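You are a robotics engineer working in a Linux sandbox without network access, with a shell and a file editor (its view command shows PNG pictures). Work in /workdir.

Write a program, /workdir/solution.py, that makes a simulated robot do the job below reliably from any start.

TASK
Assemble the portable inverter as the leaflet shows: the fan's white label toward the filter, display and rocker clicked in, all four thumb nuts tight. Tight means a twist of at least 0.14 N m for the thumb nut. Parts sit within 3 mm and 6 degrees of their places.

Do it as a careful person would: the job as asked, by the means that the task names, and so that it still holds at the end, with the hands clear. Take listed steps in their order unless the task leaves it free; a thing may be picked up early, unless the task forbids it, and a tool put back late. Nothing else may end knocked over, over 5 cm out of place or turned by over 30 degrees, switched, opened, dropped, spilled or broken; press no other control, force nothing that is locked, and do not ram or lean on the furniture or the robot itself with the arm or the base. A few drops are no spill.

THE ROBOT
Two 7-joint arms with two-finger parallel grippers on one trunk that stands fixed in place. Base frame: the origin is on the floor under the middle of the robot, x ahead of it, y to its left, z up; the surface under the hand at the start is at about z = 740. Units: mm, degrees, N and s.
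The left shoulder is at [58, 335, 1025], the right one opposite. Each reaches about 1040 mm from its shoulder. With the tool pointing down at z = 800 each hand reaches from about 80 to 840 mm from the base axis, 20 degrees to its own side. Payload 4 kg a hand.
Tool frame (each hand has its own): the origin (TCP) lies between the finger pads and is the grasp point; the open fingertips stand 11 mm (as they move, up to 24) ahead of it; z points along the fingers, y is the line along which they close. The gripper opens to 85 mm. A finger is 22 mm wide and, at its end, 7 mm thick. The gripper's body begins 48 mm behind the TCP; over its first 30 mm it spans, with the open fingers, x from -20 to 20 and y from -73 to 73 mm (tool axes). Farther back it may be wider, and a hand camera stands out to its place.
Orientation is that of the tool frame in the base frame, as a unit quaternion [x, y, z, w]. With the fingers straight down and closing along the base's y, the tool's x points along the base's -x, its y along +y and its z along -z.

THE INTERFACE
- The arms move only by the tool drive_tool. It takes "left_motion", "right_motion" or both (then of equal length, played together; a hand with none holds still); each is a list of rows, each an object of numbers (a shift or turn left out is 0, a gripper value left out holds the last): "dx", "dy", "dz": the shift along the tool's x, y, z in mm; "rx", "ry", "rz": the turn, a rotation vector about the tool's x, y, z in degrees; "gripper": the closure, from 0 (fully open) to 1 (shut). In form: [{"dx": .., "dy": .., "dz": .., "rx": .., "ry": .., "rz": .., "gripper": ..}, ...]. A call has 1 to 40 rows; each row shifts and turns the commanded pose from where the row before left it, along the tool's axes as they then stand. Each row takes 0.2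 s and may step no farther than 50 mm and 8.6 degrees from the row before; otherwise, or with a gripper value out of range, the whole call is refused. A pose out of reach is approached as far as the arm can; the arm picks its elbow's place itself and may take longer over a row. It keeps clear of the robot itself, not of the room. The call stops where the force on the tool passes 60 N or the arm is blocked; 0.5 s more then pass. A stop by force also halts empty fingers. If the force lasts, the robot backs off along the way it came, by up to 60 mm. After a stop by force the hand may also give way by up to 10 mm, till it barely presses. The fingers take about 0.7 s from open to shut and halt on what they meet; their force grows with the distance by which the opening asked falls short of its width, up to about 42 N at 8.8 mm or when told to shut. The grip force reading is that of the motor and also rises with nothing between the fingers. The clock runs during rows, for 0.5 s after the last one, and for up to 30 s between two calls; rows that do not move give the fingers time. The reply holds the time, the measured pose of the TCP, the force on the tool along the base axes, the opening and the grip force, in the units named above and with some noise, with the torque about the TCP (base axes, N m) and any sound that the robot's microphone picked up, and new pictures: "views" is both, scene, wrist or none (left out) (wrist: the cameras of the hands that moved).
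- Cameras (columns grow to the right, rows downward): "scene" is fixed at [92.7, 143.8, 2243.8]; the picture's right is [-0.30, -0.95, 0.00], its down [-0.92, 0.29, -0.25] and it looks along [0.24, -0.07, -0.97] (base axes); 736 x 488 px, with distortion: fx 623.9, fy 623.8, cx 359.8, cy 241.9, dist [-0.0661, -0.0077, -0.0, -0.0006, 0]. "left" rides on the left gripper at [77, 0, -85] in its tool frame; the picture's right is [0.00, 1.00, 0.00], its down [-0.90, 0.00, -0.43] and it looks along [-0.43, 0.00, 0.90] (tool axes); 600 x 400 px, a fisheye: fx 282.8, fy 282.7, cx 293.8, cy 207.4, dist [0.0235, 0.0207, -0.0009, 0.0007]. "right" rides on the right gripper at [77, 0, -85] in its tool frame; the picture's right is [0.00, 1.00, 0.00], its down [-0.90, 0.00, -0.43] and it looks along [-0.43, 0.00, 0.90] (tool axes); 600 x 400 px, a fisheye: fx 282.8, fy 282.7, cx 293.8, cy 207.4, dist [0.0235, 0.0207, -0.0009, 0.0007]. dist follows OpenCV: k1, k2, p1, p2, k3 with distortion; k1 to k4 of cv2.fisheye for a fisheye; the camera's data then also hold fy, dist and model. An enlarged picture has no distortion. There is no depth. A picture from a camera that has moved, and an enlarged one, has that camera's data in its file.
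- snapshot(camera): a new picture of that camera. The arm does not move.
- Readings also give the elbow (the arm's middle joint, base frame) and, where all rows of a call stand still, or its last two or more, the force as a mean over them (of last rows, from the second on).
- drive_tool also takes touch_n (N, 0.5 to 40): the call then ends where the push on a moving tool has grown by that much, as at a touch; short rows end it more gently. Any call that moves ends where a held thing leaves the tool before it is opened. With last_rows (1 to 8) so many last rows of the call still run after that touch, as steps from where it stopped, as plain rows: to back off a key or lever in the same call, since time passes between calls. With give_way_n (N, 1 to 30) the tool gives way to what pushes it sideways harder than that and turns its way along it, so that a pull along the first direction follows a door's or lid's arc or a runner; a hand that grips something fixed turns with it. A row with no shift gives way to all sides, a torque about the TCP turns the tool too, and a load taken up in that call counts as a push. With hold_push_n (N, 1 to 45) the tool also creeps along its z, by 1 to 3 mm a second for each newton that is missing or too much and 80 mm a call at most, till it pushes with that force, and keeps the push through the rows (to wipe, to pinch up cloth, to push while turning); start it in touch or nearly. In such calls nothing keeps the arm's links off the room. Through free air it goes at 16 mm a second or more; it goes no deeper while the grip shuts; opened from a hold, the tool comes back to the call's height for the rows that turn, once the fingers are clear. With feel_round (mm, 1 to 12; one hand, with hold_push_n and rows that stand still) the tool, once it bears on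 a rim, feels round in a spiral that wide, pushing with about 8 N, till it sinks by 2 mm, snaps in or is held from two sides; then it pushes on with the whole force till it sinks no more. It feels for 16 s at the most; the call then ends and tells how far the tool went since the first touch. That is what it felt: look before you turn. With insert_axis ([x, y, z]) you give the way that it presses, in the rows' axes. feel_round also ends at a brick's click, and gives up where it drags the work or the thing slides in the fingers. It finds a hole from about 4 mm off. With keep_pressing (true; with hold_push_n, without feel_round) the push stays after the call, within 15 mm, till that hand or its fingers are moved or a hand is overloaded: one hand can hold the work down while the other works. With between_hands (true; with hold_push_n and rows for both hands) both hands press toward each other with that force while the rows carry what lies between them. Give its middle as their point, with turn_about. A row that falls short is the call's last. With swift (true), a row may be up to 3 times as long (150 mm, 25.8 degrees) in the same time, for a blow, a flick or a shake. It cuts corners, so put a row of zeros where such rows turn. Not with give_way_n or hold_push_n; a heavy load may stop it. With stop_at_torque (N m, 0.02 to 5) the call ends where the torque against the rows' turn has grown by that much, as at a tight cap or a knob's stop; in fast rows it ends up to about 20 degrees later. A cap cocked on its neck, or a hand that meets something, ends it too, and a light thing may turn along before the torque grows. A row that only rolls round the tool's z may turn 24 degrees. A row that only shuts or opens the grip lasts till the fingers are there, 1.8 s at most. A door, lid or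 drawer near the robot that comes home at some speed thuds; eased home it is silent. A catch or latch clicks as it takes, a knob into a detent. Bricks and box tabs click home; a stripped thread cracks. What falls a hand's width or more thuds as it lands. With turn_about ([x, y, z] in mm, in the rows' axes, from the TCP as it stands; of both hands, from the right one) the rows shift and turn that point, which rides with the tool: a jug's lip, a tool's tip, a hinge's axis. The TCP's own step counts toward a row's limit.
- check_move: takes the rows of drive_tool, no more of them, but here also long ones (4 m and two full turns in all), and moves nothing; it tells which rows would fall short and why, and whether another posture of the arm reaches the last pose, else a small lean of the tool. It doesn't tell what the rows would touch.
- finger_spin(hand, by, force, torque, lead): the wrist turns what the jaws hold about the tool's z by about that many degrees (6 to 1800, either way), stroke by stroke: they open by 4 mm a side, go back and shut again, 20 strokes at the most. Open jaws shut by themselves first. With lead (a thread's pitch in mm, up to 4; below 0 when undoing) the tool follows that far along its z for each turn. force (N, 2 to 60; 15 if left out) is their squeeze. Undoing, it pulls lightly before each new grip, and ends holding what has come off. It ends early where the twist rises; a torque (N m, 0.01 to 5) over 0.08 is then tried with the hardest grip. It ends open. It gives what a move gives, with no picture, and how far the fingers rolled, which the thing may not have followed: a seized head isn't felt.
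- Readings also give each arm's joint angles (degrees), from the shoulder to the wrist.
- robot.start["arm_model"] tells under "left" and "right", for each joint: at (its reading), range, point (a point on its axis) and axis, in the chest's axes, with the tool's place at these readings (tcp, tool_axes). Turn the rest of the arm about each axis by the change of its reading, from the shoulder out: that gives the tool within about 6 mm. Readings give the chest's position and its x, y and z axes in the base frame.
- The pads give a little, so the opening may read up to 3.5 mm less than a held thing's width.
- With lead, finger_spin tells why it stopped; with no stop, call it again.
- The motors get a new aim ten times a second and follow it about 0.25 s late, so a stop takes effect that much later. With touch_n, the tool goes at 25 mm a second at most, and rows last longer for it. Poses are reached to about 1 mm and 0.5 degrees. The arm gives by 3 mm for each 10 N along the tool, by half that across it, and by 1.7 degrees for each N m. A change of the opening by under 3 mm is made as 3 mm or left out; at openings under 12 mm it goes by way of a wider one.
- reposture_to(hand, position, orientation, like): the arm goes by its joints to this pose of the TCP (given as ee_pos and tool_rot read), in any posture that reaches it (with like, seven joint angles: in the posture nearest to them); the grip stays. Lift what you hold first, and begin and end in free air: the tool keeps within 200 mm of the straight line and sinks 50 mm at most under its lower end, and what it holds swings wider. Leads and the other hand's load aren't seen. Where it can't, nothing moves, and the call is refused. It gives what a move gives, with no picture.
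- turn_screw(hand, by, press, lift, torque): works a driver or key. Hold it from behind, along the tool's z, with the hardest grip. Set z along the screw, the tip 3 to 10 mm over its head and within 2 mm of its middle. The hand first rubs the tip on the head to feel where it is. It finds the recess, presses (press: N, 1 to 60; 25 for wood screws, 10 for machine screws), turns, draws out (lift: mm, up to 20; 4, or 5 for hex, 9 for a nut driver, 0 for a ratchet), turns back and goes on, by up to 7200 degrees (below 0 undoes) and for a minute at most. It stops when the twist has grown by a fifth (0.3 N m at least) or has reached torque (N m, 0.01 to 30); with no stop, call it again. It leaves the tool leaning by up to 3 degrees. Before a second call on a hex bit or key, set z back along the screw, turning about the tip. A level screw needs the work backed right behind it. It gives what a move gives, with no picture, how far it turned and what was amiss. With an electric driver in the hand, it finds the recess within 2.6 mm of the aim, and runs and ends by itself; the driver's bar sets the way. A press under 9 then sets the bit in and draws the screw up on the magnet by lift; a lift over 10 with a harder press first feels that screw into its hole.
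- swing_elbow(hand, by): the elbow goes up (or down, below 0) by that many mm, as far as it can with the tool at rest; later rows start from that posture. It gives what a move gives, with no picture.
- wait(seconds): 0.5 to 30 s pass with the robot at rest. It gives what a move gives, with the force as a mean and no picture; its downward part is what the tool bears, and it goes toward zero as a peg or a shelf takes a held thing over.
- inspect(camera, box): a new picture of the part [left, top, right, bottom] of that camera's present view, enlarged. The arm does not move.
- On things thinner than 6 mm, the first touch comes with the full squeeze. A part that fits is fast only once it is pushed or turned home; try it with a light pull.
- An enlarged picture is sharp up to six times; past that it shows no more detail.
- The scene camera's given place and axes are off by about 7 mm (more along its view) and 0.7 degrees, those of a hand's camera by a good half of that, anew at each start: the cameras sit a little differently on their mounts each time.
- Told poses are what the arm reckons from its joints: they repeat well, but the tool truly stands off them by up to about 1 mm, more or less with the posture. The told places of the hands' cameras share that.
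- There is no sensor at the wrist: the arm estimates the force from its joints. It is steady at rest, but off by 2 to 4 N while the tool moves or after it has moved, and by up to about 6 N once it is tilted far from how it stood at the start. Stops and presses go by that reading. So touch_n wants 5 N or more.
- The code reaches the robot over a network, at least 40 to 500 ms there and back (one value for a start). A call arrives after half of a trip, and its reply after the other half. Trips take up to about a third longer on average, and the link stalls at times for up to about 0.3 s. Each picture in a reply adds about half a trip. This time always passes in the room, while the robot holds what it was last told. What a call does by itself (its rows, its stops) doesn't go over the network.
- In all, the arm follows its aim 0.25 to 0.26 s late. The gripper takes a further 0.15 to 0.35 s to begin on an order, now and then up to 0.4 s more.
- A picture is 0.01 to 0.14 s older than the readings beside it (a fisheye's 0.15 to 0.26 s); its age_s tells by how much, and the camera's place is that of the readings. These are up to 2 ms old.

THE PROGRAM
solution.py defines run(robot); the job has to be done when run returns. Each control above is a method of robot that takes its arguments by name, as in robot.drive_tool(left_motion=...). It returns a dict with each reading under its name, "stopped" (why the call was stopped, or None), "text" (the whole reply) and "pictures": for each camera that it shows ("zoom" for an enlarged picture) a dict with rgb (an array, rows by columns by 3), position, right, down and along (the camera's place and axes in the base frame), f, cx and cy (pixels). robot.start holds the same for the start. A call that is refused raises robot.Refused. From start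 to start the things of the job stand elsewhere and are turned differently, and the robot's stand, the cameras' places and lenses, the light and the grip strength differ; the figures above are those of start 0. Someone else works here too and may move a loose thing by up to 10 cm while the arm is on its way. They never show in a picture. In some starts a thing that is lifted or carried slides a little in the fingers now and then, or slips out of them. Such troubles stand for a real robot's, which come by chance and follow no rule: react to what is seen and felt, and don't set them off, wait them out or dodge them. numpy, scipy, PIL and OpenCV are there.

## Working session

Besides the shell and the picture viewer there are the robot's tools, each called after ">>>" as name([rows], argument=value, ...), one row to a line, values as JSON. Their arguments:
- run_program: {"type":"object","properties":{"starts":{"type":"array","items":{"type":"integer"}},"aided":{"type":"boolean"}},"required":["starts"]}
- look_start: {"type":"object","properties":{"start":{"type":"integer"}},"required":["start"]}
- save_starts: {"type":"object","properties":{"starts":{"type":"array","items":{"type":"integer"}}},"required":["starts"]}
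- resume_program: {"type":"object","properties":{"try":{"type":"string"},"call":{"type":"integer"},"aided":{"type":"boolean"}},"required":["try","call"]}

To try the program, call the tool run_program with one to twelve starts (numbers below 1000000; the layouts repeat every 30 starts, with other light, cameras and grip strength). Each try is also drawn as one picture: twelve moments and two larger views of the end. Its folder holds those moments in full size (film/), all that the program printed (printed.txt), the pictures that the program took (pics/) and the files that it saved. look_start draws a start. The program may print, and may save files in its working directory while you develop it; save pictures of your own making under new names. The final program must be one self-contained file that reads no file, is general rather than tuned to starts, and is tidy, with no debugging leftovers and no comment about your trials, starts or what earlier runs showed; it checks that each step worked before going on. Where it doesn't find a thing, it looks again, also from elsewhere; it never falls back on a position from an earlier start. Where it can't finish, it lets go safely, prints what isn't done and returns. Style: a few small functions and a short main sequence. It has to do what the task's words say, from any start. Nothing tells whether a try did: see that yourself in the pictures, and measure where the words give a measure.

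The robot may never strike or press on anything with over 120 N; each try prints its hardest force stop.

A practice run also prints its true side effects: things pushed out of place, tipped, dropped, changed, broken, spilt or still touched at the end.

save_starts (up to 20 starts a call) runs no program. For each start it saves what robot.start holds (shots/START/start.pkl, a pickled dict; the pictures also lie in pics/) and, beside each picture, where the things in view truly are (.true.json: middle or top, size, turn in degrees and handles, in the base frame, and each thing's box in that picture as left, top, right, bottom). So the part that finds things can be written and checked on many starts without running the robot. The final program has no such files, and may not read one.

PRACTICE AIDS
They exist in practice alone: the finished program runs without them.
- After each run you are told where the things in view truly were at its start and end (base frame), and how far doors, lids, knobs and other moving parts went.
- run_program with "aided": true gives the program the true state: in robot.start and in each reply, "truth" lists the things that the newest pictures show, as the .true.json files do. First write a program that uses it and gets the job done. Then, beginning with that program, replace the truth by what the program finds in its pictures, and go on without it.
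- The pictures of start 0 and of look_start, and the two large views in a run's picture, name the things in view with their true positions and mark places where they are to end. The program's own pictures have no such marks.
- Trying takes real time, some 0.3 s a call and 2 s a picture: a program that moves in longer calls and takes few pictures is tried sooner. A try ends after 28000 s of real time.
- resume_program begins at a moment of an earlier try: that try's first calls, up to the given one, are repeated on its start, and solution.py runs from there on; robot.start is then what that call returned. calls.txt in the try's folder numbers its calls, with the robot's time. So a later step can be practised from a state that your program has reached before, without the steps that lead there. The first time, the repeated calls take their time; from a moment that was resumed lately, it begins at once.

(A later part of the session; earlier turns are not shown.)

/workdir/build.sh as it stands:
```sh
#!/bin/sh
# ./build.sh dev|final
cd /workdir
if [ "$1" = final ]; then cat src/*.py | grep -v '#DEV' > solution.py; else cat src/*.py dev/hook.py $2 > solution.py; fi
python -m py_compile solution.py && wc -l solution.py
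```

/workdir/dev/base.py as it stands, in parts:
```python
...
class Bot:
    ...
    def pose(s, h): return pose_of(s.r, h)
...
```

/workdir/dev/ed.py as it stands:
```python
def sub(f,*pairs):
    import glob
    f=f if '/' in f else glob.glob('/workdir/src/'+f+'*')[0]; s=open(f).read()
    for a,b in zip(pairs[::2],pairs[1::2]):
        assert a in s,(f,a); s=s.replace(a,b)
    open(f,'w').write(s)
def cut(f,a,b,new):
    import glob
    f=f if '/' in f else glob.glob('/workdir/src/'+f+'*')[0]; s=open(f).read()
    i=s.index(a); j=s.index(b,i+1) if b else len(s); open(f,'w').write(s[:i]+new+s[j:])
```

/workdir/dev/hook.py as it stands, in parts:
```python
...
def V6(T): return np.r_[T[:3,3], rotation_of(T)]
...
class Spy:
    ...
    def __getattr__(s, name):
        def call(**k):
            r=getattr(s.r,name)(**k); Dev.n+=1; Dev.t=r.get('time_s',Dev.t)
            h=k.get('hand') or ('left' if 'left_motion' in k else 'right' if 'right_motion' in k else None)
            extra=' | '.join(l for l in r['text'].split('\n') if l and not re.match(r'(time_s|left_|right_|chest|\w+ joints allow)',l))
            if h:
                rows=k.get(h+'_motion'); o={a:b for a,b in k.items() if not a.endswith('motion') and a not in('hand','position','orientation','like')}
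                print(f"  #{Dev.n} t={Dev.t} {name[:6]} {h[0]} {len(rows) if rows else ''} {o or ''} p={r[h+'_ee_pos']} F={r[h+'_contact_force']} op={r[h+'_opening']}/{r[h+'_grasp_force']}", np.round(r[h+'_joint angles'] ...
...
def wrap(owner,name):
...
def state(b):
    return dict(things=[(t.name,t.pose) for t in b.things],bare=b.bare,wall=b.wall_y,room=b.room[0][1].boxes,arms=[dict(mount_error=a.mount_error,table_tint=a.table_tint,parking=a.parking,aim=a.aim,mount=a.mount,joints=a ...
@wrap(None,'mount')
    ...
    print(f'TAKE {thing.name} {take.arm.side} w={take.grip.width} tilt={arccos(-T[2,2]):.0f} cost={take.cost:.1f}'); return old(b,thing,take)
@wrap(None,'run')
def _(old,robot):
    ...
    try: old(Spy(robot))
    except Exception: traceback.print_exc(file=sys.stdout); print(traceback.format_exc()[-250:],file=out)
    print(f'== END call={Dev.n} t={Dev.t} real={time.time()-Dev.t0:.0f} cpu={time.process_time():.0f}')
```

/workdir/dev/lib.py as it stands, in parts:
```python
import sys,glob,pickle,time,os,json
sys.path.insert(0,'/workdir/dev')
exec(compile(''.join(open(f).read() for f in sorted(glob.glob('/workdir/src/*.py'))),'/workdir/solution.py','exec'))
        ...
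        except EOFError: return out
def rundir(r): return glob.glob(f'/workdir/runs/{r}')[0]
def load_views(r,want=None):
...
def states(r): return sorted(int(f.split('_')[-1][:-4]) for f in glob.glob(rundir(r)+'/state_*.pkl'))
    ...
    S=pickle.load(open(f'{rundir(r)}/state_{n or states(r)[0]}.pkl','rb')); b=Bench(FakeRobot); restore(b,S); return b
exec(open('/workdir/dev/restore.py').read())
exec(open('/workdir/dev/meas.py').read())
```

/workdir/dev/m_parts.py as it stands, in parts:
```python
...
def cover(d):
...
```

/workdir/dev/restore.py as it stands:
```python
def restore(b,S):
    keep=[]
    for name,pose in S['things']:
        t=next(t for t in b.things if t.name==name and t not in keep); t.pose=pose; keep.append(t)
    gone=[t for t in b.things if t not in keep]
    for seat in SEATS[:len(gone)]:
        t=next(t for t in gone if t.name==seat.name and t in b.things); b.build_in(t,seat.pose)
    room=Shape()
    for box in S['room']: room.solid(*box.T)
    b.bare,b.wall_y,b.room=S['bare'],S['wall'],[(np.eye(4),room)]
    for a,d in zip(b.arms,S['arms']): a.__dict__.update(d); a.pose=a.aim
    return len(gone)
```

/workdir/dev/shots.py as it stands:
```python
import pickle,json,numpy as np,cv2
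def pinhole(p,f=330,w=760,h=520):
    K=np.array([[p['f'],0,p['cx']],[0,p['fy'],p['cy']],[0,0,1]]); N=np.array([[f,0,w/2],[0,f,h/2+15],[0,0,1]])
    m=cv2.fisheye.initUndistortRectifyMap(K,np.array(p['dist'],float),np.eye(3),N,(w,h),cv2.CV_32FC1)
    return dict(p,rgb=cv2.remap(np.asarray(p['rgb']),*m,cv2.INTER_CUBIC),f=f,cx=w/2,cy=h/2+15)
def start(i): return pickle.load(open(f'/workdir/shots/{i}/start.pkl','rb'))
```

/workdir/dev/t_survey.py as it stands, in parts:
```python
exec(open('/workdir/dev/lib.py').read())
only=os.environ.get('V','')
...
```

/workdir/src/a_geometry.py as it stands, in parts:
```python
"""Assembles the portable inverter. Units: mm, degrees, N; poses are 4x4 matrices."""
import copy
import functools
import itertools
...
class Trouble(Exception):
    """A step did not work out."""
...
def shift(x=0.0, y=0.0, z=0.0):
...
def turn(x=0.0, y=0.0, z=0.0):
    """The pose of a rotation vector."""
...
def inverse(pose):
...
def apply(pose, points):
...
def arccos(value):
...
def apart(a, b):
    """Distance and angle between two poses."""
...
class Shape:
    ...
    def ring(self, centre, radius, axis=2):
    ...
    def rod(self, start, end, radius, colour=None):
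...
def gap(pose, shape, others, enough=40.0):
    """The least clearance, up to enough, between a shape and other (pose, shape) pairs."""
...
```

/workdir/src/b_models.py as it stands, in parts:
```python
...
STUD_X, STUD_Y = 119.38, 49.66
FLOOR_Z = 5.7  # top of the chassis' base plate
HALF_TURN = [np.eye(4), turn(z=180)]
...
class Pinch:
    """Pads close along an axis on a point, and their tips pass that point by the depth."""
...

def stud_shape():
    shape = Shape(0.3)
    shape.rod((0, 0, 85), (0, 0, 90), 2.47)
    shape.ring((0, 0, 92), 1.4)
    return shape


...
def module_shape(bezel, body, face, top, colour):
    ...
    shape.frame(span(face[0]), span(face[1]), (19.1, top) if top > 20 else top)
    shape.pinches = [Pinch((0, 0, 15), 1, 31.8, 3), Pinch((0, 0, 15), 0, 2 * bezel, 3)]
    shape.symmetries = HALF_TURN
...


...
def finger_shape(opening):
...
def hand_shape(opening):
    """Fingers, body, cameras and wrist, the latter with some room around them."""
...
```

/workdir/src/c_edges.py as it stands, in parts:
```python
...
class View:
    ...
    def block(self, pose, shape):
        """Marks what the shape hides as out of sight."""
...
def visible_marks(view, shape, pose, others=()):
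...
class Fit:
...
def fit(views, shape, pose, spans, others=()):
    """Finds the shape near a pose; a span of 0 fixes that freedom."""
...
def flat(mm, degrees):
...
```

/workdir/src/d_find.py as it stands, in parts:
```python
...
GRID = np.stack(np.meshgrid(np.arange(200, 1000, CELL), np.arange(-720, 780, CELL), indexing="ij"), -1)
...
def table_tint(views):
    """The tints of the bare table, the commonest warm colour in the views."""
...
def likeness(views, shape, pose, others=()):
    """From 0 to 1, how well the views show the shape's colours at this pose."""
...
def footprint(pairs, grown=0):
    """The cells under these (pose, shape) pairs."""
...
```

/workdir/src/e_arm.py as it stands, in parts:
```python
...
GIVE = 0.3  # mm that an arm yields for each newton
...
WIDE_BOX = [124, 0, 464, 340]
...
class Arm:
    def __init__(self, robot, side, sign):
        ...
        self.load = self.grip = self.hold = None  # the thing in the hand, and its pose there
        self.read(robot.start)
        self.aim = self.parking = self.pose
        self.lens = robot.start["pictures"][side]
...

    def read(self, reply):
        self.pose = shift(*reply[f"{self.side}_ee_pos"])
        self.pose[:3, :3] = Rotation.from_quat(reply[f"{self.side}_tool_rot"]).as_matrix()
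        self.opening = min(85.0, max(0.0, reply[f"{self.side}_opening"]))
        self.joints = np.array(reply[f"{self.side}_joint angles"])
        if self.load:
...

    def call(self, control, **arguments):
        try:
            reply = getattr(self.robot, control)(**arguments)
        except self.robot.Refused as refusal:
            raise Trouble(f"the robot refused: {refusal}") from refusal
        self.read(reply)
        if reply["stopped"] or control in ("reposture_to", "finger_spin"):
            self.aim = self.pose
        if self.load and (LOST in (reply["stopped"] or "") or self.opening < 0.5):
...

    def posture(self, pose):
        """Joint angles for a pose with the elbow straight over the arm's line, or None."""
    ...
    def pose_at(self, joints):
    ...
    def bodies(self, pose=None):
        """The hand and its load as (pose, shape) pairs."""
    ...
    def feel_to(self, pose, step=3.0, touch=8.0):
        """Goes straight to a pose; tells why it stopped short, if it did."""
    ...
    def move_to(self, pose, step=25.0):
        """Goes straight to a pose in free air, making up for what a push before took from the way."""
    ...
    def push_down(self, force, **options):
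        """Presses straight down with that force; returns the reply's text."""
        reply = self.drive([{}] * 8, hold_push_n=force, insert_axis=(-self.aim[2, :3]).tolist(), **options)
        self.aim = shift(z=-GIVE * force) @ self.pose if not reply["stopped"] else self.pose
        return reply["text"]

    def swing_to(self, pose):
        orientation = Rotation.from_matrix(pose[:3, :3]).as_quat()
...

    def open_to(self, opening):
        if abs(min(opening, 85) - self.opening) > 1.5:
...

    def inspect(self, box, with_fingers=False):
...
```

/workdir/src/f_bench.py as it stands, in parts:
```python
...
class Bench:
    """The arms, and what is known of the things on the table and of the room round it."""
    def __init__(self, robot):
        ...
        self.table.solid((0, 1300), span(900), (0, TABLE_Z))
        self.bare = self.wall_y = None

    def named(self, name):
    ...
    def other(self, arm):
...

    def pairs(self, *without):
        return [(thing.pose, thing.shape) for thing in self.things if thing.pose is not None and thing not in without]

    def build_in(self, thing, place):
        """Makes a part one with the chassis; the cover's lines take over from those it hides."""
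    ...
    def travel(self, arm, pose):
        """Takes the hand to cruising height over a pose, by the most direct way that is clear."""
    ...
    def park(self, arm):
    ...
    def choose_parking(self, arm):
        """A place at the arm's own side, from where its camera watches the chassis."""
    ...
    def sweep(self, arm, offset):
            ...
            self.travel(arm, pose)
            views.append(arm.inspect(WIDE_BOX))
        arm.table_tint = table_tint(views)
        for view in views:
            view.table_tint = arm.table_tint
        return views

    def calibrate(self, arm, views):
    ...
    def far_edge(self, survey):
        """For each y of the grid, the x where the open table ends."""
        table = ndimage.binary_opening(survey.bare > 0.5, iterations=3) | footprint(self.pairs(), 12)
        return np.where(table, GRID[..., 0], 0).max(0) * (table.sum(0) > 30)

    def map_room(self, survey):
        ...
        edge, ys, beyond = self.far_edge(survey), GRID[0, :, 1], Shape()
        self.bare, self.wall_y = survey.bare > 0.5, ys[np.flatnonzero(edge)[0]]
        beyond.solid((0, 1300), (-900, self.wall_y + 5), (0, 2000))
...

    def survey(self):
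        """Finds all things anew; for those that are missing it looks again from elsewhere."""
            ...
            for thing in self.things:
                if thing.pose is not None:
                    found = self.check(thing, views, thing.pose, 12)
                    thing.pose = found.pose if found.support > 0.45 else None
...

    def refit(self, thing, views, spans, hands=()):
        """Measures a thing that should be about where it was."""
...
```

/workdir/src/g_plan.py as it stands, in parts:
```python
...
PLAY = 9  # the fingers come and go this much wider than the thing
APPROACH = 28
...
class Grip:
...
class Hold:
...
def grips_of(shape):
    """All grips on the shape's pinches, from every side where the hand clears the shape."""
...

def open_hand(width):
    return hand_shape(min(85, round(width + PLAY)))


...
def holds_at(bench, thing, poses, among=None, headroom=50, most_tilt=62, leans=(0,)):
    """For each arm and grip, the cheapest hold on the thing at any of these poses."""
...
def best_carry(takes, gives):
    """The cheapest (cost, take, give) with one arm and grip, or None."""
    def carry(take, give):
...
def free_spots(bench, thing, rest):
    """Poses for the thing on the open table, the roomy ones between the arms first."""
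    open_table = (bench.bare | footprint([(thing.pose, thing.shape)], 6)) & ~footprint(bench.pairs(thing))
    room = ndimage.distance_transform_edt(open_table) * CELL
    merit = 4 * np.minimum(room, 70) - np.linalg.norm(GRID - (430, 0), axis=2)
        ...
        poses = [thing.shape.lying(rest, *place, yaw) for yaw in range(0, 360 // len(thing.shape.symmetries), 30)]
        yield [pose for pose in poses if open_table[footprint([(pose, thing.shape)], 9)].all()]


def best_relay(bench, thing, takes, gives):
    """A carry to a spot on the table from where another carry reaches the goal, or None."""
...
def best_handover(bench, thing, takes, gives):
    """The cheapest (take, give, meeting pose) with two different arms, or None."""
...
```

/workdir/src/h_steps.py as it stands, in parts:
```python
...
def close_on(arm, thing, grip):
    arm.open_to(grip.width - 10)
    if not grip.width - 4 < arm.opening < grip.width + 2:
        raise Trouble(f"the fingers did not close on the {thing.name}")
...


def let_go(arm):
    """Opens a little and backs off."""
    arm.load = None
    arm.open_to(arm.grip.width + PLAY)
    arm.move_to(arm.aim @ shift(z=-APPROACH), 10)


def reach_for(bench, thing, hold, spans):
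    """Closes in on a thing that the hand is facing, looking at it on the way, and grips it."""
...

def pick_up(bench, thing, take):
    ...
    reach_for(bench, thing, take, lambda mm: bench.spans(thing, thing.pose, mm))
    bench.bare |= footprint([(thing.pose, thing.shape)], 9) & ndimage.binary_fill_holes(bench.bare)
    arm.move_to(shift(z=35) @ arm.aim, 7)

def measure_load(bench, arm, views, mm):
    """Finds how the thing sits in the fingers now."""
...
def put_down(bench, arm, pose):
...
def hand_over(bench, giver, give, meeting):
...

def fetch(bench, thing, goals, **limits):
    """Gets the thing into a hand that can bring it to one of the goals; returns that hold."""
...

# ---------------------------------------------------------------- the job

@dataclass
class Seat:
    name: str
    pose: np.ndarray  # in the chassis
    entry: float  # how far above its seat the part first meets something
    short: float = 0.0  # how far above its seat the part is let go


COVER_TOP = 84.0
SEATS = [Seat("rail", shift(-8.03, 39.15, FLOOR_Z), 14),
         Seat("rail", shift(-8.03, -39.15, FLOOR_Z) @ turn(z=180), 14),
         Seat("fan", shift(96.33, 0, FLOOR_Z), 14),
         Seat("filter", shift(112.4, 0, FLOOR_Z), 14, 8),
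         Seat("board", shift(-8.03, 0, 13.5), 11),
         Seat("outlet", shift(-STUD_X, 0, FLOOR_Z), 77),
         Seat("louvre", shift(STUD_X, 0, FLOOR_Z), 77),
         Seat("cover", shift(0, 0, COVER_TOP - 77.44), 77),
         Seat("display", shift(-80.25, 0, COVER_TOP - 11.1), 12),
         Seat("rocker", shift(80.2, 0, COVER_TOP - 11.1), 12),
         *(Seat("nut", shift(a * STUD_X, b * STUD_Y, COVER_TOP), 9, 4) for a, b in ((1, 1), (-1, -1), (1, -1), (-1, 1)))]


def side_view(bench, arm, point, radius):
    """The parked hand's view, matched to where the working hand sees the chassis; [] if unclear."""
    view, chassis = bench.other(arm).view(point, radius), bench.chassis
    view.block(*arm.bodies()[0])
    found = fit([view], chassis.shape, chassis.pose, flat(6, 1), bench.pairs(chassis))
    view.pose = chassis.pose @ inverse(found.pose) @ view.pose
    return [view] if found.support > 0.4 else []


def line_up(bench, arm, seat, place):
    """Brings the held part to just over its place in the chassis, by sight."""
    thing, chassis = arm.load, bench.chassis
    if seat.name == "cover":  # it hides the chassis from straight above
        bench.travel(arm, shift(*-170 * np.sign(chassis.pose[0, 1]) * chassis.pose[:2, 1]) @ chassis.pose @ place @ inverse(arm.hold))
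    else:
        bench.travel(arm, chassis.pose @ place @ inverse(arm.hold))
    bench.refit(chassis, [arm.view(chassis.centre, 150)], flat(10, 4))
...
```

```bash
cd /workdir
cat > /tmp/e.py <<'E'
import sys; sys.path.insert(0,'/workdir/dev')
from ed import *
cut('e','    def swing_to','    def open_to','''    def swing_to(self, pose, halvings=2):
        """Goes to a pose by the joints, in two halves where the robot finds no way."""
        joints, orientation = self.posture(pose), Rotation.from_matrix(pose[:3, :3]).as_quat()
        if joints is None:
            raise Trouble(f"the {self.side} arm falls short")
        try:
            stopped = self.call("reposture_to", hand=self.side, position=pose[:3, 3].tolist(),
                                orientation=orientation.tolist(), like=joints.tolist())["stopped"]
        except self.robot.Refused:
            if not halvings:
                raise
            self.swing_to(self.pose_at((self.joints + joints) / 2 * (1, 1, 0, 1, 1, 1, 1)), halvings - 1)
            self.swing_to(pose, halvings - 1)
            return
        if stopped:
            raise Trouble(f"the {self.side} arm was stopped: {stopped}")
        self.aim = pose

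''')
sub('e','''        try:
            reply = getattr(self.robot, control)(**arguments)
        except self.robot.Refused as refusal:
            raise Trouble(f"the robot refused: {refusal}") from refusal
        self.read(reply)
''','''        reply = getattr(self.robot, control)(**arguments)
        self.read(reply)
        self.snapped |= any(sound in str(reply.get("heard")) for sound in ("snap", "click"))
''','''        self.read(robot.start)
''','''        self.snapped = False
        self.read(robot.start)
''','''        """Presses straight down with that force; returns the reply's text."""
''','','''        self.aim = shift(z=-GIVE * force) @ self.pose if not reply["stopped"] else self.pose
        return reply["text"]
''','''        self.aim = self.pose if reply["stopped"] else shift(z=-GIVE * force) @ self.pose
''')
sub('f','''            views.append(arm.inspect(WIDE_BOX))
        arm.table_tint = table_tint(views)
''','''            views.append(arm.inspect(WIDE_BOX))
            if arm.load:
                views[-1].block(*arm.bodies()[1])
        if arm.table_tint is None:
            arm.table_tint = table_tint(views)
''',
'self.bare = self.wall_y = None','self.open_table, self.wall_y = np.zeros(GRID.shape[:2], bool), None',
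'''        table = ndimage.binary_opening(survey.bare > 0.5, iterations=3) | footprint(self.pairs(), 12)
        return np.where(table, GRID[..., 0], 0).max(0) * (table.sum(0) > 30)
''','''        lying = self.pairs(*(arm.load for arm in self.arms))
        self.open_table |= ndimage.binary_opening(survey.bare > 0.5, iterations=3) | footprint(lying, 12)
        return np.where(self.open_table, GRID[..., 0], 0).max(0) * (self.open_table.sum(0) > 30)
''','self.bare, self.wall_y = survey.bare > 0.5, ys[np.flatnonzero(edge)[0]]','self.wall_y = ys[np.flatnonzero(edge)[0]]',
'''                if thing.pose is not None:
                    found''','''                if thing.pose is not None and not self.holder(thing):
                    found''',
'''    def pairs(self, *without):''','''    def holder(self, thing):
        return next((arm for arm in self.arms if arm.load is thing), None)

    def pairs(self, *without):''')
sub('g','''    open_table = (bench.bare | footprint([(thing.pose, thing.shape)], 6)) & ~footprint(bench.pairs(thing))
''','''    open_table = bench.open_table & ~footprint(bench.pairs(thing))
''','footprint([(pose, thing.shape)], 9)','footprint([(pose, thing.shape)], 15)')
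sub('b','Pinch((0, 0, 15), 1, 31.8, 3), Pinch((0, 0, 15), 0, 2 * bezel, 3)','Pinch((0, 0, 15), 1, 31.8, 2.3), Pinch((0, 0, 15), 0, 2 * bezel, 2.3)')
sub('h','''    arm.open_to(grip.width - 10)
    if not grip.width - 4 < arm.opening < grip.width + 2:''','''    arm.open_to(grip.width - 10)
    if not max(1, grip.width - 4) < arm.opening < grip.width + 2:''',
'''    bench.bare |= footprint([(thing.pose, thing.shape)], 9) & ndimage.binary_fill_holes(bench.bare)
''','')
cut('h','def let_go','def reach_for','''def let_go(arm):
    """Opens a little and backs off."""
    arm.load = None
    arm.open_to(arm.opening + PLAY)
    arm.move_to(arm.pose @ shift(z=-APPROACH), 10)


''')
cut('h','def fetch',None,'''def set_aside(bench, arm):
    """Puts the load on a free spot of the table, lying in any way that the hand allows."""
    thing, grip = arm.load, grip_in(arm)
    for rest in thing.shape.rests[:2]:
        for poses in free_spots(bench, thing, rest):
            for hold in holds_at(bench, thing, poses, [(arm, grip)], most_tilt=80).values():
                put_down(bench, arm, hold.pose)
                return
    raise Trouble(f"there is no place to put the {thing.name} down")


def regrip(bench, thing, takes, gives):
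    """Brings the thing nearer to a hold that suits: by way of the table, or from hand to hand."""
    if carry := best_relay(bench, thing, takes, gives):
        pick_up(bench, thing, carry[1])
        put_down(bench, carry[2].arm, carry[2].pose)
        return
    spots = (holds_at(bench, thing, poses) for poses in free_spots(bench, thing, thing.shape.rests[0]))
    for holds in itertools.chain([gives], spots):
        if handover := best_handover(bench, thing, takes, holds):
            take, give, meeting = handover
            pick_up(bench, thing, take)
            hand_over(bench, take.arm, give, meeting)
            return
    raise Trouble(f"the {thing.name} can't be taken the right way round")


def fetch(bench, thing, goals, **limits):
    """Gets the thing into a hand that can bring it to one of the goals; returns that hold."""
    for _ in range(5):
        if arm := bench.holder(thing):
            for give in holds_at(bench, thing, goals, [(arm, grip_in(arm))], **limits).values():
                return give
            set_aside(bench, arm)
        if thing.pose is None:
            raise Trouble(f"the {thing.name} is not in sight")
        gives = holds_at(bench, thing, goals, **limits)
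        takes = holds_at(bench, thing, [thing.pose]) or holds_at(bench, thing, [thing.pose], leans=(5, -5, 10, -10))
        if not takes or not gives:
            raise Trouble(f"no hand gets at the {thing.name} and its place")
        if carry := best_carry(takes, gives):
            pick_up(bench, thing, carry[1])
            return carry[2]
        regrip(bench, thing, takes, gives)
    raise Trouble(f"the {thing.name} can't be taken the right way round")


''')
sub('g','def open_hand','''def grip_in(arm):
    """The grip that a hand now has on its load."""
    return Grip(inverse(arm.hold), arm.grip.width, 0.0)


def open_hand''')
open('/workdir/src/i_job.py','w').write('''# ---------------------------------------------------------------- the job

@dataclass
class Seat:
    name: str
    pose: np.ndarray  # in the chassis
    entry: float  # how far above its seat the part first meets something
    short: float = 0.0  # how far above its seat the part is let go
    clicks: bool = False


COVER_TOP = 84.0
CLEAR_Z = 107.0  # parts pass over the studs at this height in the chassis
TWIST = 0.25  # N m, well over the 0.14 that count as tight
SEATS = [Seat("rail", shift(-8.03, 39.15, FLOOR_Z), 14),
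         Seat("rail", shift(-8.03, -39.15, FLOOR_Z) @ turn(z=180), 14),
         Seat("fan", shift(96.33, 0, FLOOR_Z), 14),
         Seat("filter", shift(112.4, 0, FLOOR_Z), 14, short=8),
         Seat("board", shift(-8.03, 0, 13.5), 11),
         Seat("outlet", shift(-STUD_X, 0, FLOOR_Z), 77),
         Seat("louvre", shift(STUD_X, 0, FLOOR_Z), 77),
         Seat("cover", shift(0, 0, COVER_TOP - 77.44), 77),
         Seat("display", shift(-80.25, 0, COVER_TOP - 11.1), 12, clicks=True),
         Seat("rocker", shift(80.2, 0, COVER_TOP - 11.1), 12, clicks=True),
         *(Seat("nut", shift(a * STUD_X, b * STUD_Y, COVER_TOP), 9, short=4.5)
           for a, b in ((1, 1), (-1, -1), (1, -1), (-1, 1)))]


def side_view(bench, arm, point, radius):
    """The parked hand's view, matched to where the working hand sees the chassis; [] if unclear."""
    view, chassis = bench.other(arm).view(point, radius), bench.chassis
    view.block(*arm.bodies()[0])
    found = fit([view], chassis.shape, chassis.pose, flat(6, 1), bench.pairs(chassis))
    view.pose = chassis.pose @ inverse(found.pose) @ view.pose
    return [view] if found.support > 0.4 else []


def find_place(bench, arm, seat, place):
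    """Carries the part over the chassis and measures where its place is."""
    chassis = bench.chassis
    aside = -170 * np.sign(chassis.pose[0, 1]) * (seat.name == "cover")  # the cover would hide the chassis
    bench.travel(arm, chassis.pose @ shift(y=aside) @ place @ inverse(arm.hold))
    bench.refit(chassis, [arm.view(chassis.centre, 150)], flat(10, 4))
    if seat.name == "nut":  # the cover has some play round the studs
        view = arm.view(apply(chassis.pose @ place, (0, 0, 4)), 20)
        stud = fit([view], stud_shape(), chassis.pose @ place, flat(2, 0), bench.pairs(chassis))
        if stud.support > 0.45:
            return inverse(chassis.pose) @ stud.pose
    return place


def check_label(bench, arm, views):
    """Makes sure which face of the held fan has the white label."""
    fan = arm.load
    this_way, turned = (likeness(views, fan.shape, fan.pose @ way, bench.pairs(fan)) for way in HALF_TURN)
    if turned > this_way + 0.1:
        arm.hold = arm.hold @ HALF_TURN[1]
        raise Trouble("the fan's label is on its other face")


def line_up(bench, arm, seat, place):
    """Brings the held part to just over its place in the chassis, by sight."""
    thing, chassis = arm.load, bench.chassis
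    for low in (False, True, True, True):
        view = arm.view(thing.centre, thing.shape.radius + 30)
        in_sight = visible_marks(view, chassis.shape, chassis.pose, bench.pairs(chassis)).sum()
        if low and in_sight > 60 and seat.name not in ("cover", "nut"):
            bench.refit(chassis, [view], flat(1.5, 0))
        views = [view, *side_view(bench, arm, (thing.centre + chassis.centre) / 2, 130)]
        measure_load(bench, arm, views, 5)
        if seat.name == "fan" and not low:
            check_label(bench, arm, views)
        over = shift(z=seat.entry + 4) @ chassis.pose @ place
        off = np.abs(apply(over, thing.shape.corners) - apply(thing.pose, thing.shape.corners)).max()
        if not low:
            arm.move_to(shift(z=CLEAR_Z - place[2, 3]) @ chassis.pose @ place @ inverse(arm.hold), 12)
        arm.feel_to(over @ inverse(arm.hold), 5)
        if off < 1:
            return


def lower(bench, arm, seat, place):
    """Lowers the held part into its place, feeling round where it catches; tells whether it went in."""
    goal = shift(z=seat.short) @ bench.chassis.pose @ place @ inverse(arm.hold)
    entered = max(0.0, seat.entry - seat.short - 6)
    for height, step in ((entered, 1.5), (min(entered, 10), 4), (-1, 1.5)):
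        if arm.feel_to(shift(z=height) @ goal, step, touch=10):
            break
    if arm.pose[2, 3] > goal[2, 3] + 2.2:
        arm.push_down(20, feel_round=3)
    if arm.pose[2, 3] > goal[2, 3] + max(2.2, entered / 2 * seat.clicks):
        return False
    if seat.clicks:
        arm.push_down(45)
    return True


def press(bench, arm, thing, place):
    """Presses a part home from above, with the fingertips on its rim."""
    above = shift(z=APPROACH) @ bench.chassis.pose @ place
    holds = holds_at(bench, thing, [above], [(arm, grip) for grip in grips_of(thing.shape)], headroom=0, most_tilt=16)
    if not holds:
        raise Trouble(f"no hand gets onto the {thing.name}")
    grip = min(holds.values(), key=lambda hold: 5 * hold.cost + apart(above @ hold.grip.pose, arm.pose)[1] / 40).grip
    opening, tool = max(0, round(grip.width - 6.5)), above @ grip.pose
    if apart(tool, arm.pose)[1] > 25:
        bench.travel(arm, tool)
    arm.move_to(tool, 10)
    arm.open_to(opening)
    clearance = gap(tool, finger_shape(opening), [(thing.pose, thing.shape)])
    arm.move_to(shift(z=2 - clearance) @ tool, 3)
    for force in (10, 45 if seat.clicks else 30):
        arm.push_down(force)
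    if seat.clicks and not arm.snapped:
        arm.feel_to(shift(z=-5) @ arm.aim, 1, touch=10)
    arm.move_to(tool, 6)


def screw_down(arm):
    """Spins the nut till the twist stops the hand twice running."""
    arm.load, stops = None, 0
    for _ in range(7):
        reply = arm.call("finger_spin", hand=arm.side, by=1800, lead=0.8, torque=TWIST)
        stops = stops + 1 if "torque asked" in (reply["stopped"] or "") else 0
        if stops >= 2 and reply["fingers rolled"] < 20:
            return
    raise Trouble("the nut does not get tight")


def seat_error(bench, arm, thing, place):
    """Looks at a part that was let go; tells how far it is off its place sideways and upward."""
    arm.open_to(60)
    views = [arm.view(thing.centre, thing.shape.radius + 20), *side_view(bench, arm, thing.centre, 110)]
    bench.refit(thing, views, (3, 3, 10, 8, 8, 4))
    off = apply(thing.pose, thing.shape.corners) - apply(bench.chassis.pose @ place, thing.shape.corners)
    return np.linalg.norm(off.mean(0)[:2]), (off[:, 2].max() + off[:, 2].mean()) / 2


def settle(bench, arm, seat, place):
    """Lets go of the part and presses it while it stands proud; tells whether it sits as it should."""
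    thing = arm.load
    if seat.name == "nut":
        screw_down(arm)
    let_go(arm)
    for presses in range(3):
        aside, proud = seat_error(bench, arm, thing, place)
        if aside < 2.5 and proud < 1.8 and (arm.snapped or not seat.clicks):
            return True
        if aside > 3 or proud > seat.entry - 2 or seat.name == "nut" or presses == 2:
            return False
        press(bench, arm, thing, place)


def mount(bench, seat):
    chassis = bench.chassis
    thing = min(bench.named(seat.name), key=lambda it: -1 if bench.holder(it) else math.inf if it.pose is None
                else apart(it.pose, chassis.pose @ seat.pose)[0])
    for _ in range(3):
        goals = [shift(z=seat.short) @ chassis.pose @ seat.pose @ symmetry for symmetry in thing.shape.symmetries]
        give = fetch(bench, thing, goals, headroom=CLEAR_Z - seat.pose[2, 3], most_tilt=6 if seat.name == "nut" else 62)
        arm, give.arm.snapped = give.arm, False
        place = find_place(bench, arm, seat, inverse(chassis.pose) @ shift(z=-seat.short) @ give.pose)
        line_up(bench, arm, seat, place)
        if lower(bench, arm, seat, place) and settle(bench, arm, seat, place):
            bench.build_in(thing, seat.pose)
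            return
    raise Trouble(f"the {seat.name} does not sit in its place")


def stand_clear(bench):
    """Takes the hands up and away from whatever they were at; a load stays in its hand."""
    for arm in sorted(bench.arms, key=lambda arm: bool(arm.load)):
        with contextlib.suppress(Trouble, arm.robot.Refused):
            if not arm.load and gap(*arm.bodies()[0], bench.pairs()) < 15:
                let_go(arm)
            bench.park(arm)


def persist(bench, step, tries=4):
    """Does a step; when it goes wrong, looks at everything anew and tries again."""
    for attempt in range(tries):
        try:
            if attempt or not bench.room:
                bench.survey()
            step()
            return True
        except (Trouble, bench.arms[0].robot.Refused) as trouble:
            print(f"Trouble: {trouble}")
            stand_clear(bench)
    return False


def run(robot):
    bench, seats = Bench(robot), list(SEATS)
    while seats and persist(bench, lambda: mount(bench, seats[0])):
        seats.pop(0)
    for arm in bench.arms:
        if arm.load:
            persist(bench, lambda: arm.load and set_aside(bench, arm), tries=2)
    stand_clear(bench)
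    print("Not done: " + ", ".join(seat.name for seat in seats) if seats else "The inverter is assembled.")
''')
sub('a','import copy\n','import contextlib\nimport copy\n')
sub('b','''    shape.rod((0, 0, 85), (0, 0, 90), 2.47)
    shape.ring((0, 0, 92), 1.4)''','''    shape.rod((0, 0, 1), (0, 0, 6), 2.47)
    shape.ring((0, 0, 8), 1.4)''','def stud_shape():\n','def stud_shape():\n    """What shows of a stud above the cover."""\n')
sub('/workdir/dev/hook.py','bare=b.bare','bare=b.open_table',"@wrap(None,'run')",'''@wrap(None,'seat_error')
def _(old,b,arm,thing,place):
    e=old(b,arm,thing,place); print(f'ERROR {thing.name} {e[0]:.2f} {e[1]:.2f}'); return e
@wrap(None,'lower')
def _(old,b,arm,seat,place):
    ok=old(b,arm,seat,place); print(f'HEIGHT {seat.name} {ok}',V6(inverse(b.chassis.pose@place)@arm.load.pose),'hold',V6(arm.grip.pose@arm.hold)); return ok
@wrap(None,'stand_clear')
def _(old,b):
    if sys.exc_info()[0]: print('WHERE',' > '.join(f.name for f in traceback.extract_tb(sys.exc_info()[2]) if f.name not in('_','<lambda>')))
    return old(b)
@wrap(None,'run')''')
sub('/workdir/dev/restore.py','b.bare,','b.open_table,')
E
python /tmp/e.py; ./build.sh dev
```

```text
1760 solution.py
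```

```bash
cd /workdir && cat > dev/t_plan.py <<'E'
# offline kinematic run of the whole job from a run's first state: python dev/t_plan.py RUN...
exec(open('/workdir/dev/lib.py').read())
import traceback
class Fake:
    start=shot_start(0)
    class Refused(Exception): pass
    def __init__(s): s.t=0
    def bind(s,b): s.b=b; s.A={a.side:a for a in b.arms}; s.P={a.side:a.aim for a in b.arms}; s.O={h:85 for h in s.A}; s.J={a.side:a.joints for a in b.arms}; s.W={h:0 for h in s.A}
    def reply(s,**k):
        r=dict(stopped=None,text='',heard='snap')
        for h in s.A: r.update({h+'_ee_pos':s.P[h][:3,3],h+'_tool_rot':Rotation.from_matrix(s.P[h][:3,:3]).as_quat(),h+'_opening':s.O[h],h+'_joint angles':s.J[h]})
        return r|k
    def drive_tool(s,**k):
        h='left' if 'left_motion' in k else 'right'; a=s.A[h]; worst=9
        for r in k[h+'_motion']:
            s.t+=0.2
            if 'gripper' in r: s.O[h]=max(s.W[h],85*(1-r['gripper'])); s.W[h]=0; s.t+=1
            p=s.P[h]@shift(*[r.get(x,0) for x in('dx','dy','dz')])@turn(*[r.get(x,0) for x in('rx','ry','rz')])
            j=a.posture(p)
            if j is None: print(f'   !! {h} unreachable row',p[:3,3],[f.name for f in traceback.extract_stack()[3:-3]])
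            else: s.J[h]=j
            s.P[h]=p
            worst=min(worst,gap(p,hand_shape(round(s.O[h])),s.b.pairs(a.load,s.b.other(a).load,CUR[0])+s.b.room+s.b.other(a).bodies()[:1]))
        if worst<0: print(f'   !! {h} hand gap {worst:.1f}',[f.name for f in traceback.extract_stack()[3:-3]])
        s.t+=0.8; return s.reply()
    def reposture_to(s,hand,position,orientation,like):
        s.P[hand]=shift(*position); s.P[hand][:3,:3]=Rotation.from_quat(orientation).as_matrix(); s.t+=1+np.abs(np.array(like)-s.J[hand]).max()/20; s.J[hand]=np.array(like); return s.reply()
    def finger_spin(s,hand,**k): return s.reply(stopped='torque asked',**{'fingers rolled':2})
    def wait(s,seconds): s.t+=1.3; return s.reply()
CUR=[None]
Arm.inspect=lambda arm,*a,**k:arm.call('wait',seconds=0.5) and None
Bench.refit=lambda *a,**k:None
Bench.survey=lambda b:print('   survey')
side_view=lambda *a:[]; check_label=lambda *a:None; visible_marks=lambda *a:np.zeros(1); fit=lambda v,s,p,*a:Fit(p,1.0)
def seat_error(b,arm,thing,place):
    arm.open_to(60); h=thing.pose[2,3]-(b.chassis.pose@place)[2,3]
    if thing.name=='nut' or getattr(thing,'looked',0): return 0,0
    thing.looked=1; return 0,max(h,3*(thing.name in('display','rocker')))
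_c=close_on
def close_on(arm,thing,grip):
    arm.robot.W[arm.side]=grip.width; CUR[0]=thing; print(f' [{arm.side[0]} w{grip.width:.0f} t{arccos(-arm.pose[2,2]):.0f} e{arm.joints[3]:.0f}',end=''); _c(arm,thing,grip)
_l=let_go
def let_go(arm): print(f' > t{arccos(-arm.pose[2,2]):.0f} e{arm.joints[3]:.0f} j{arm.joints[6]:.0f}{" air" if arm.pose[2,3]>930 else ""}]',end=''); _l(arm)
_m=mount
def mount(b,seat):
    t=time.process_time(); print(' ',seat.name,end=''); _m(b,seat); t=time.process_time()-t; print(f' ({t:.0f}s)' if t>4 else '',end='')
_B=Bench
for r in sys.argv[1:]:
  for d in sorted(glob.glob('/workdir/runs/'+r)):
    r=os.path.basename(d)
    if not states(r): print(r,'no state'); continue
    R=Fake(); b=_B(R); restore(b,pickle.load(open(f'{d}/state_{states(r)[0]}.pkl','rb'))); R.bind(b); Bench=lambda robot:b
    for a in b.arms: b.choose_parking(a)
    print(r,'L%d'%(int(r.split('start')[1])%30),end=''); run(R)
E
time python dev/t_plan.py '009*'
```

```text
009_start100 L10  rail [r w16 t0 e95 > t0 e60 j50]  rail [r w16 t0 e108 > t0 e77 j45]  fan [r w20 t0 e108 > t0 e84 j-34]  filter [r w4 t2 e84   !! right hand gap -0.0 ['<lambda>', 'mount', 'mount', 'lower', 'feel_to']
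 > t0 e86 j-33]   !! right hand gap -0.1 ['<lambda>', 'mount', 'mount', 'settle', 'let_go', 'let_go', 'open_to']Traceback (most recent call last):
  File "/workdir/dev/t_plan.py", line 54, in <module>
    print(r,'L%d'%(int(r.split('start')[1])%30),end=''); run(R)
                                                         ~~~^^^
  File "/workdir/solution.py", line 1667, in run
    while seats and persist(bench, lambda: mount(bench, seats[0])):
                    ~~~~~~~^^^^^^^^^^^^^^^^^^^^^^^^^^^^^^^^^^^^^^^
  File "/workdir/solution.py", line 1657, in persist
    step()
    ~~~~^^
  File "/workdir/solution.py", line 1667, in <lambda>
    while seats and persist(bench, lambda: mount(bench, seats[0])):
                                           ~~~~~^^^^^^^^^^^^^^^^^
  File "/workdir/dev/t_plan.py", line 46, in mount
    t=time.process_time(); print(' ',seat.name,end=''); _m(b,seat); t=time.process_time()-t; print(f' ({t:.0f}s)' if t>4 else '',end='')
                                                        ~~^^^^^^^^
  File "/workdir/solution.py", line 1636, in mount
    if lower(bench, arm, seat, place) and settle(bench, arm, seat, place):
                                          ~~~~~~^^^^^^^^^^^^^^^^^^^^^^^^^
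  File "/workdir/solution.py", line 1623, in settle
    press(bench, arm, thing, place)
    ~~~~~^^^^^^^^^^^^^^^^^^^^^^^^^^
  File "/workdir/solution.py", line 1584, in press
    for force in (10, 45 if seat.clicks else 30):
                            ^^^^
NameError: name 'seat' is not defined. Did you mean: 'Seat'?

real	0m2.007s
user	0m2.013s
sys	0m0.085s
```

```bash
cd /workdir && sed -i 's/press(bench, arm, thing, place)/press(bench, arm, thing, seat, place)/; s/14, short=8)/14, short=8.5)/' src/i_job.py && time python dev/t_plan.py '009*'
```

```text
009_start100 L10  rail [r w16 t0 e95 > t0 e60 j50]  rail [r w16 t0 e108 > t0 e77 j45]  fan [r w20 t0 e108 > t0 e84 j-34]  filter [r w4 t2 e84 > t0 e85 j-33]  board [l w51 t0 e120 > t0 e67 j-115]  outlet [r w2 t15 e101 > t15 e59 j-62]  louvre [r w58 t0 e113 [l w2 t49 e94 > t42 e117 j-105 air] > t0 e43 j-33]  cover [l w16 t0 e85 > t0 e61 j-114]  display [r w32 t0 e121 > t0 e49 j-137]  rocker [r w32 t15 e122 > t15 e66 j43]  nut [r w22 t0 e107 > t0 e75 j-120]  nut [l w22 t0 e65 > t0 e84 j-134]  nut [r w22 t0 e125 > t0 e94 j-65]  nut [l w22 t0 e71 > t0 e58 j138]The inverter is assembled.
009_start104 L14  rail [l w16 t0 e108 > t0 e78 j-111]  rail [r w16 t0 e84 > t0 e49 j48]  fan [r w20 t0 e111 > t0 e59 j-33]  filter [r w4 t1 e81 > t0 e61 j-32]  board [l w51 t0 e128 > t0 e88 j-115]  outlet [l w2 t1 e54 > t0 e92 j-11]  louvre [r w58 t16 e125 [l w2 t47 e94 > t60 e110 j-43 air] > t0 e69 j-34]  cover [l w16 t0 e63 > t0 e82 j-114]  display [r w46 t15 e105 > t15 e87 j8] [l w32 t0 e107 > t0 e89 j-105]  rockerTrouble: the left arm has no clear way
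   survey
  rockerTrouble: the left arm has no clear way
   survey
  rockerTrouble: the left arm has no clear way
   survey
  rockerTrouble: the left arm has no clear way
Not done: rocker, nut, nut, nut, nut
009_start109 L19  rail [r w16 t0 e85 > t0 e49 j58]  rail [r w16 t0 e96 > t0 e70 j54]  fan [r w20 t0 e114 > t0 e74 j-25]  filter [r w4 t2 e60 > t0 e74 j-24]  board [l w51 t0 e96 > t0 e45 j62]  outlet [r w76 t30 e108 [l w2 t47 e110 > t45 e86 j11 air] > t0 e56 j-17]  louvre [l w2 t55 e72Trouble: the left arm has no clear way
   survey
  louvreTrouble: there is no place to put the louvre down
   survey
  louvreTrouble: there is no place to put the louvre down
   survey
  louvreTrouble: there is no place to put the louvre down
Trouble: there is no place to put the louvre down
   survey
Trouble: there is no place to put the louvre down
Not done: louvre, cover, display, rocker, nut, nut, nut, nut
009_start114 L24  rail [l w16 t0 e111 > t0 e85 j66]  rail [l w16 t0 e115 > t0 e101 j63]  fan [r w20 t0 e116 > t0 e79 j-37]  filter [r w4 t5 e83 > t0 e80 j-36]  board [l w51 t0 e118 > t0 e94 j62]  outlet [r w2 t16 e101 > t15 e48 j-62]  louvre [r w14 t46 e94 [l w2 t40 e102 > t58 e111 j-127 air] > t0 e75 j-37]  cover [l w16 t0 e83 > t0 e89 j64]  display [l w32 t0 e83 > t0 e96 j72]  rocker [r w32 t0 e132 > t0 e75 j52]  nut [r w22 t0 e104 > t0 e69 j-2]  nut [r w22 t0 e106 > t0 e37 j-114]  nut [r w22 t0 e73 > t0 e89 j-128]  nut [r w22 t0 e107 > t0 e100 j137] [l w22 t0 e98 > t0 e87 j-102]The inverter is assembled.
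real	0m18.294s
user	0m18.035s
sys	0m0.208s
```

```bash
cd /workdir && cat > /tmp/z.py <<'E'
@wrap(None,'fetch')
def _(old,*a,**k): raise SystemError('survey only')
E
./build.sh dev /tmp/z.py; sed -i 's/print(traceback.format_exc()\[-250:\],file=out)/print(traceback.format_exc()[-60:],file=out)/' dev/hook.py; ./build.sh dev /tmp/z.py; (for i in $(seq 1 60); do echo $(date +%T) $(free -m | awk '/Mem/{print $3}') $(ps aux | grep -c '[p]ython') $(ls -d runs/014* 2>/dev/null | wc -l); sleep 15; done > /tmp/mon.txt 2>&1 &)
```

```text
1762 solution.py
1762 solution.py
```

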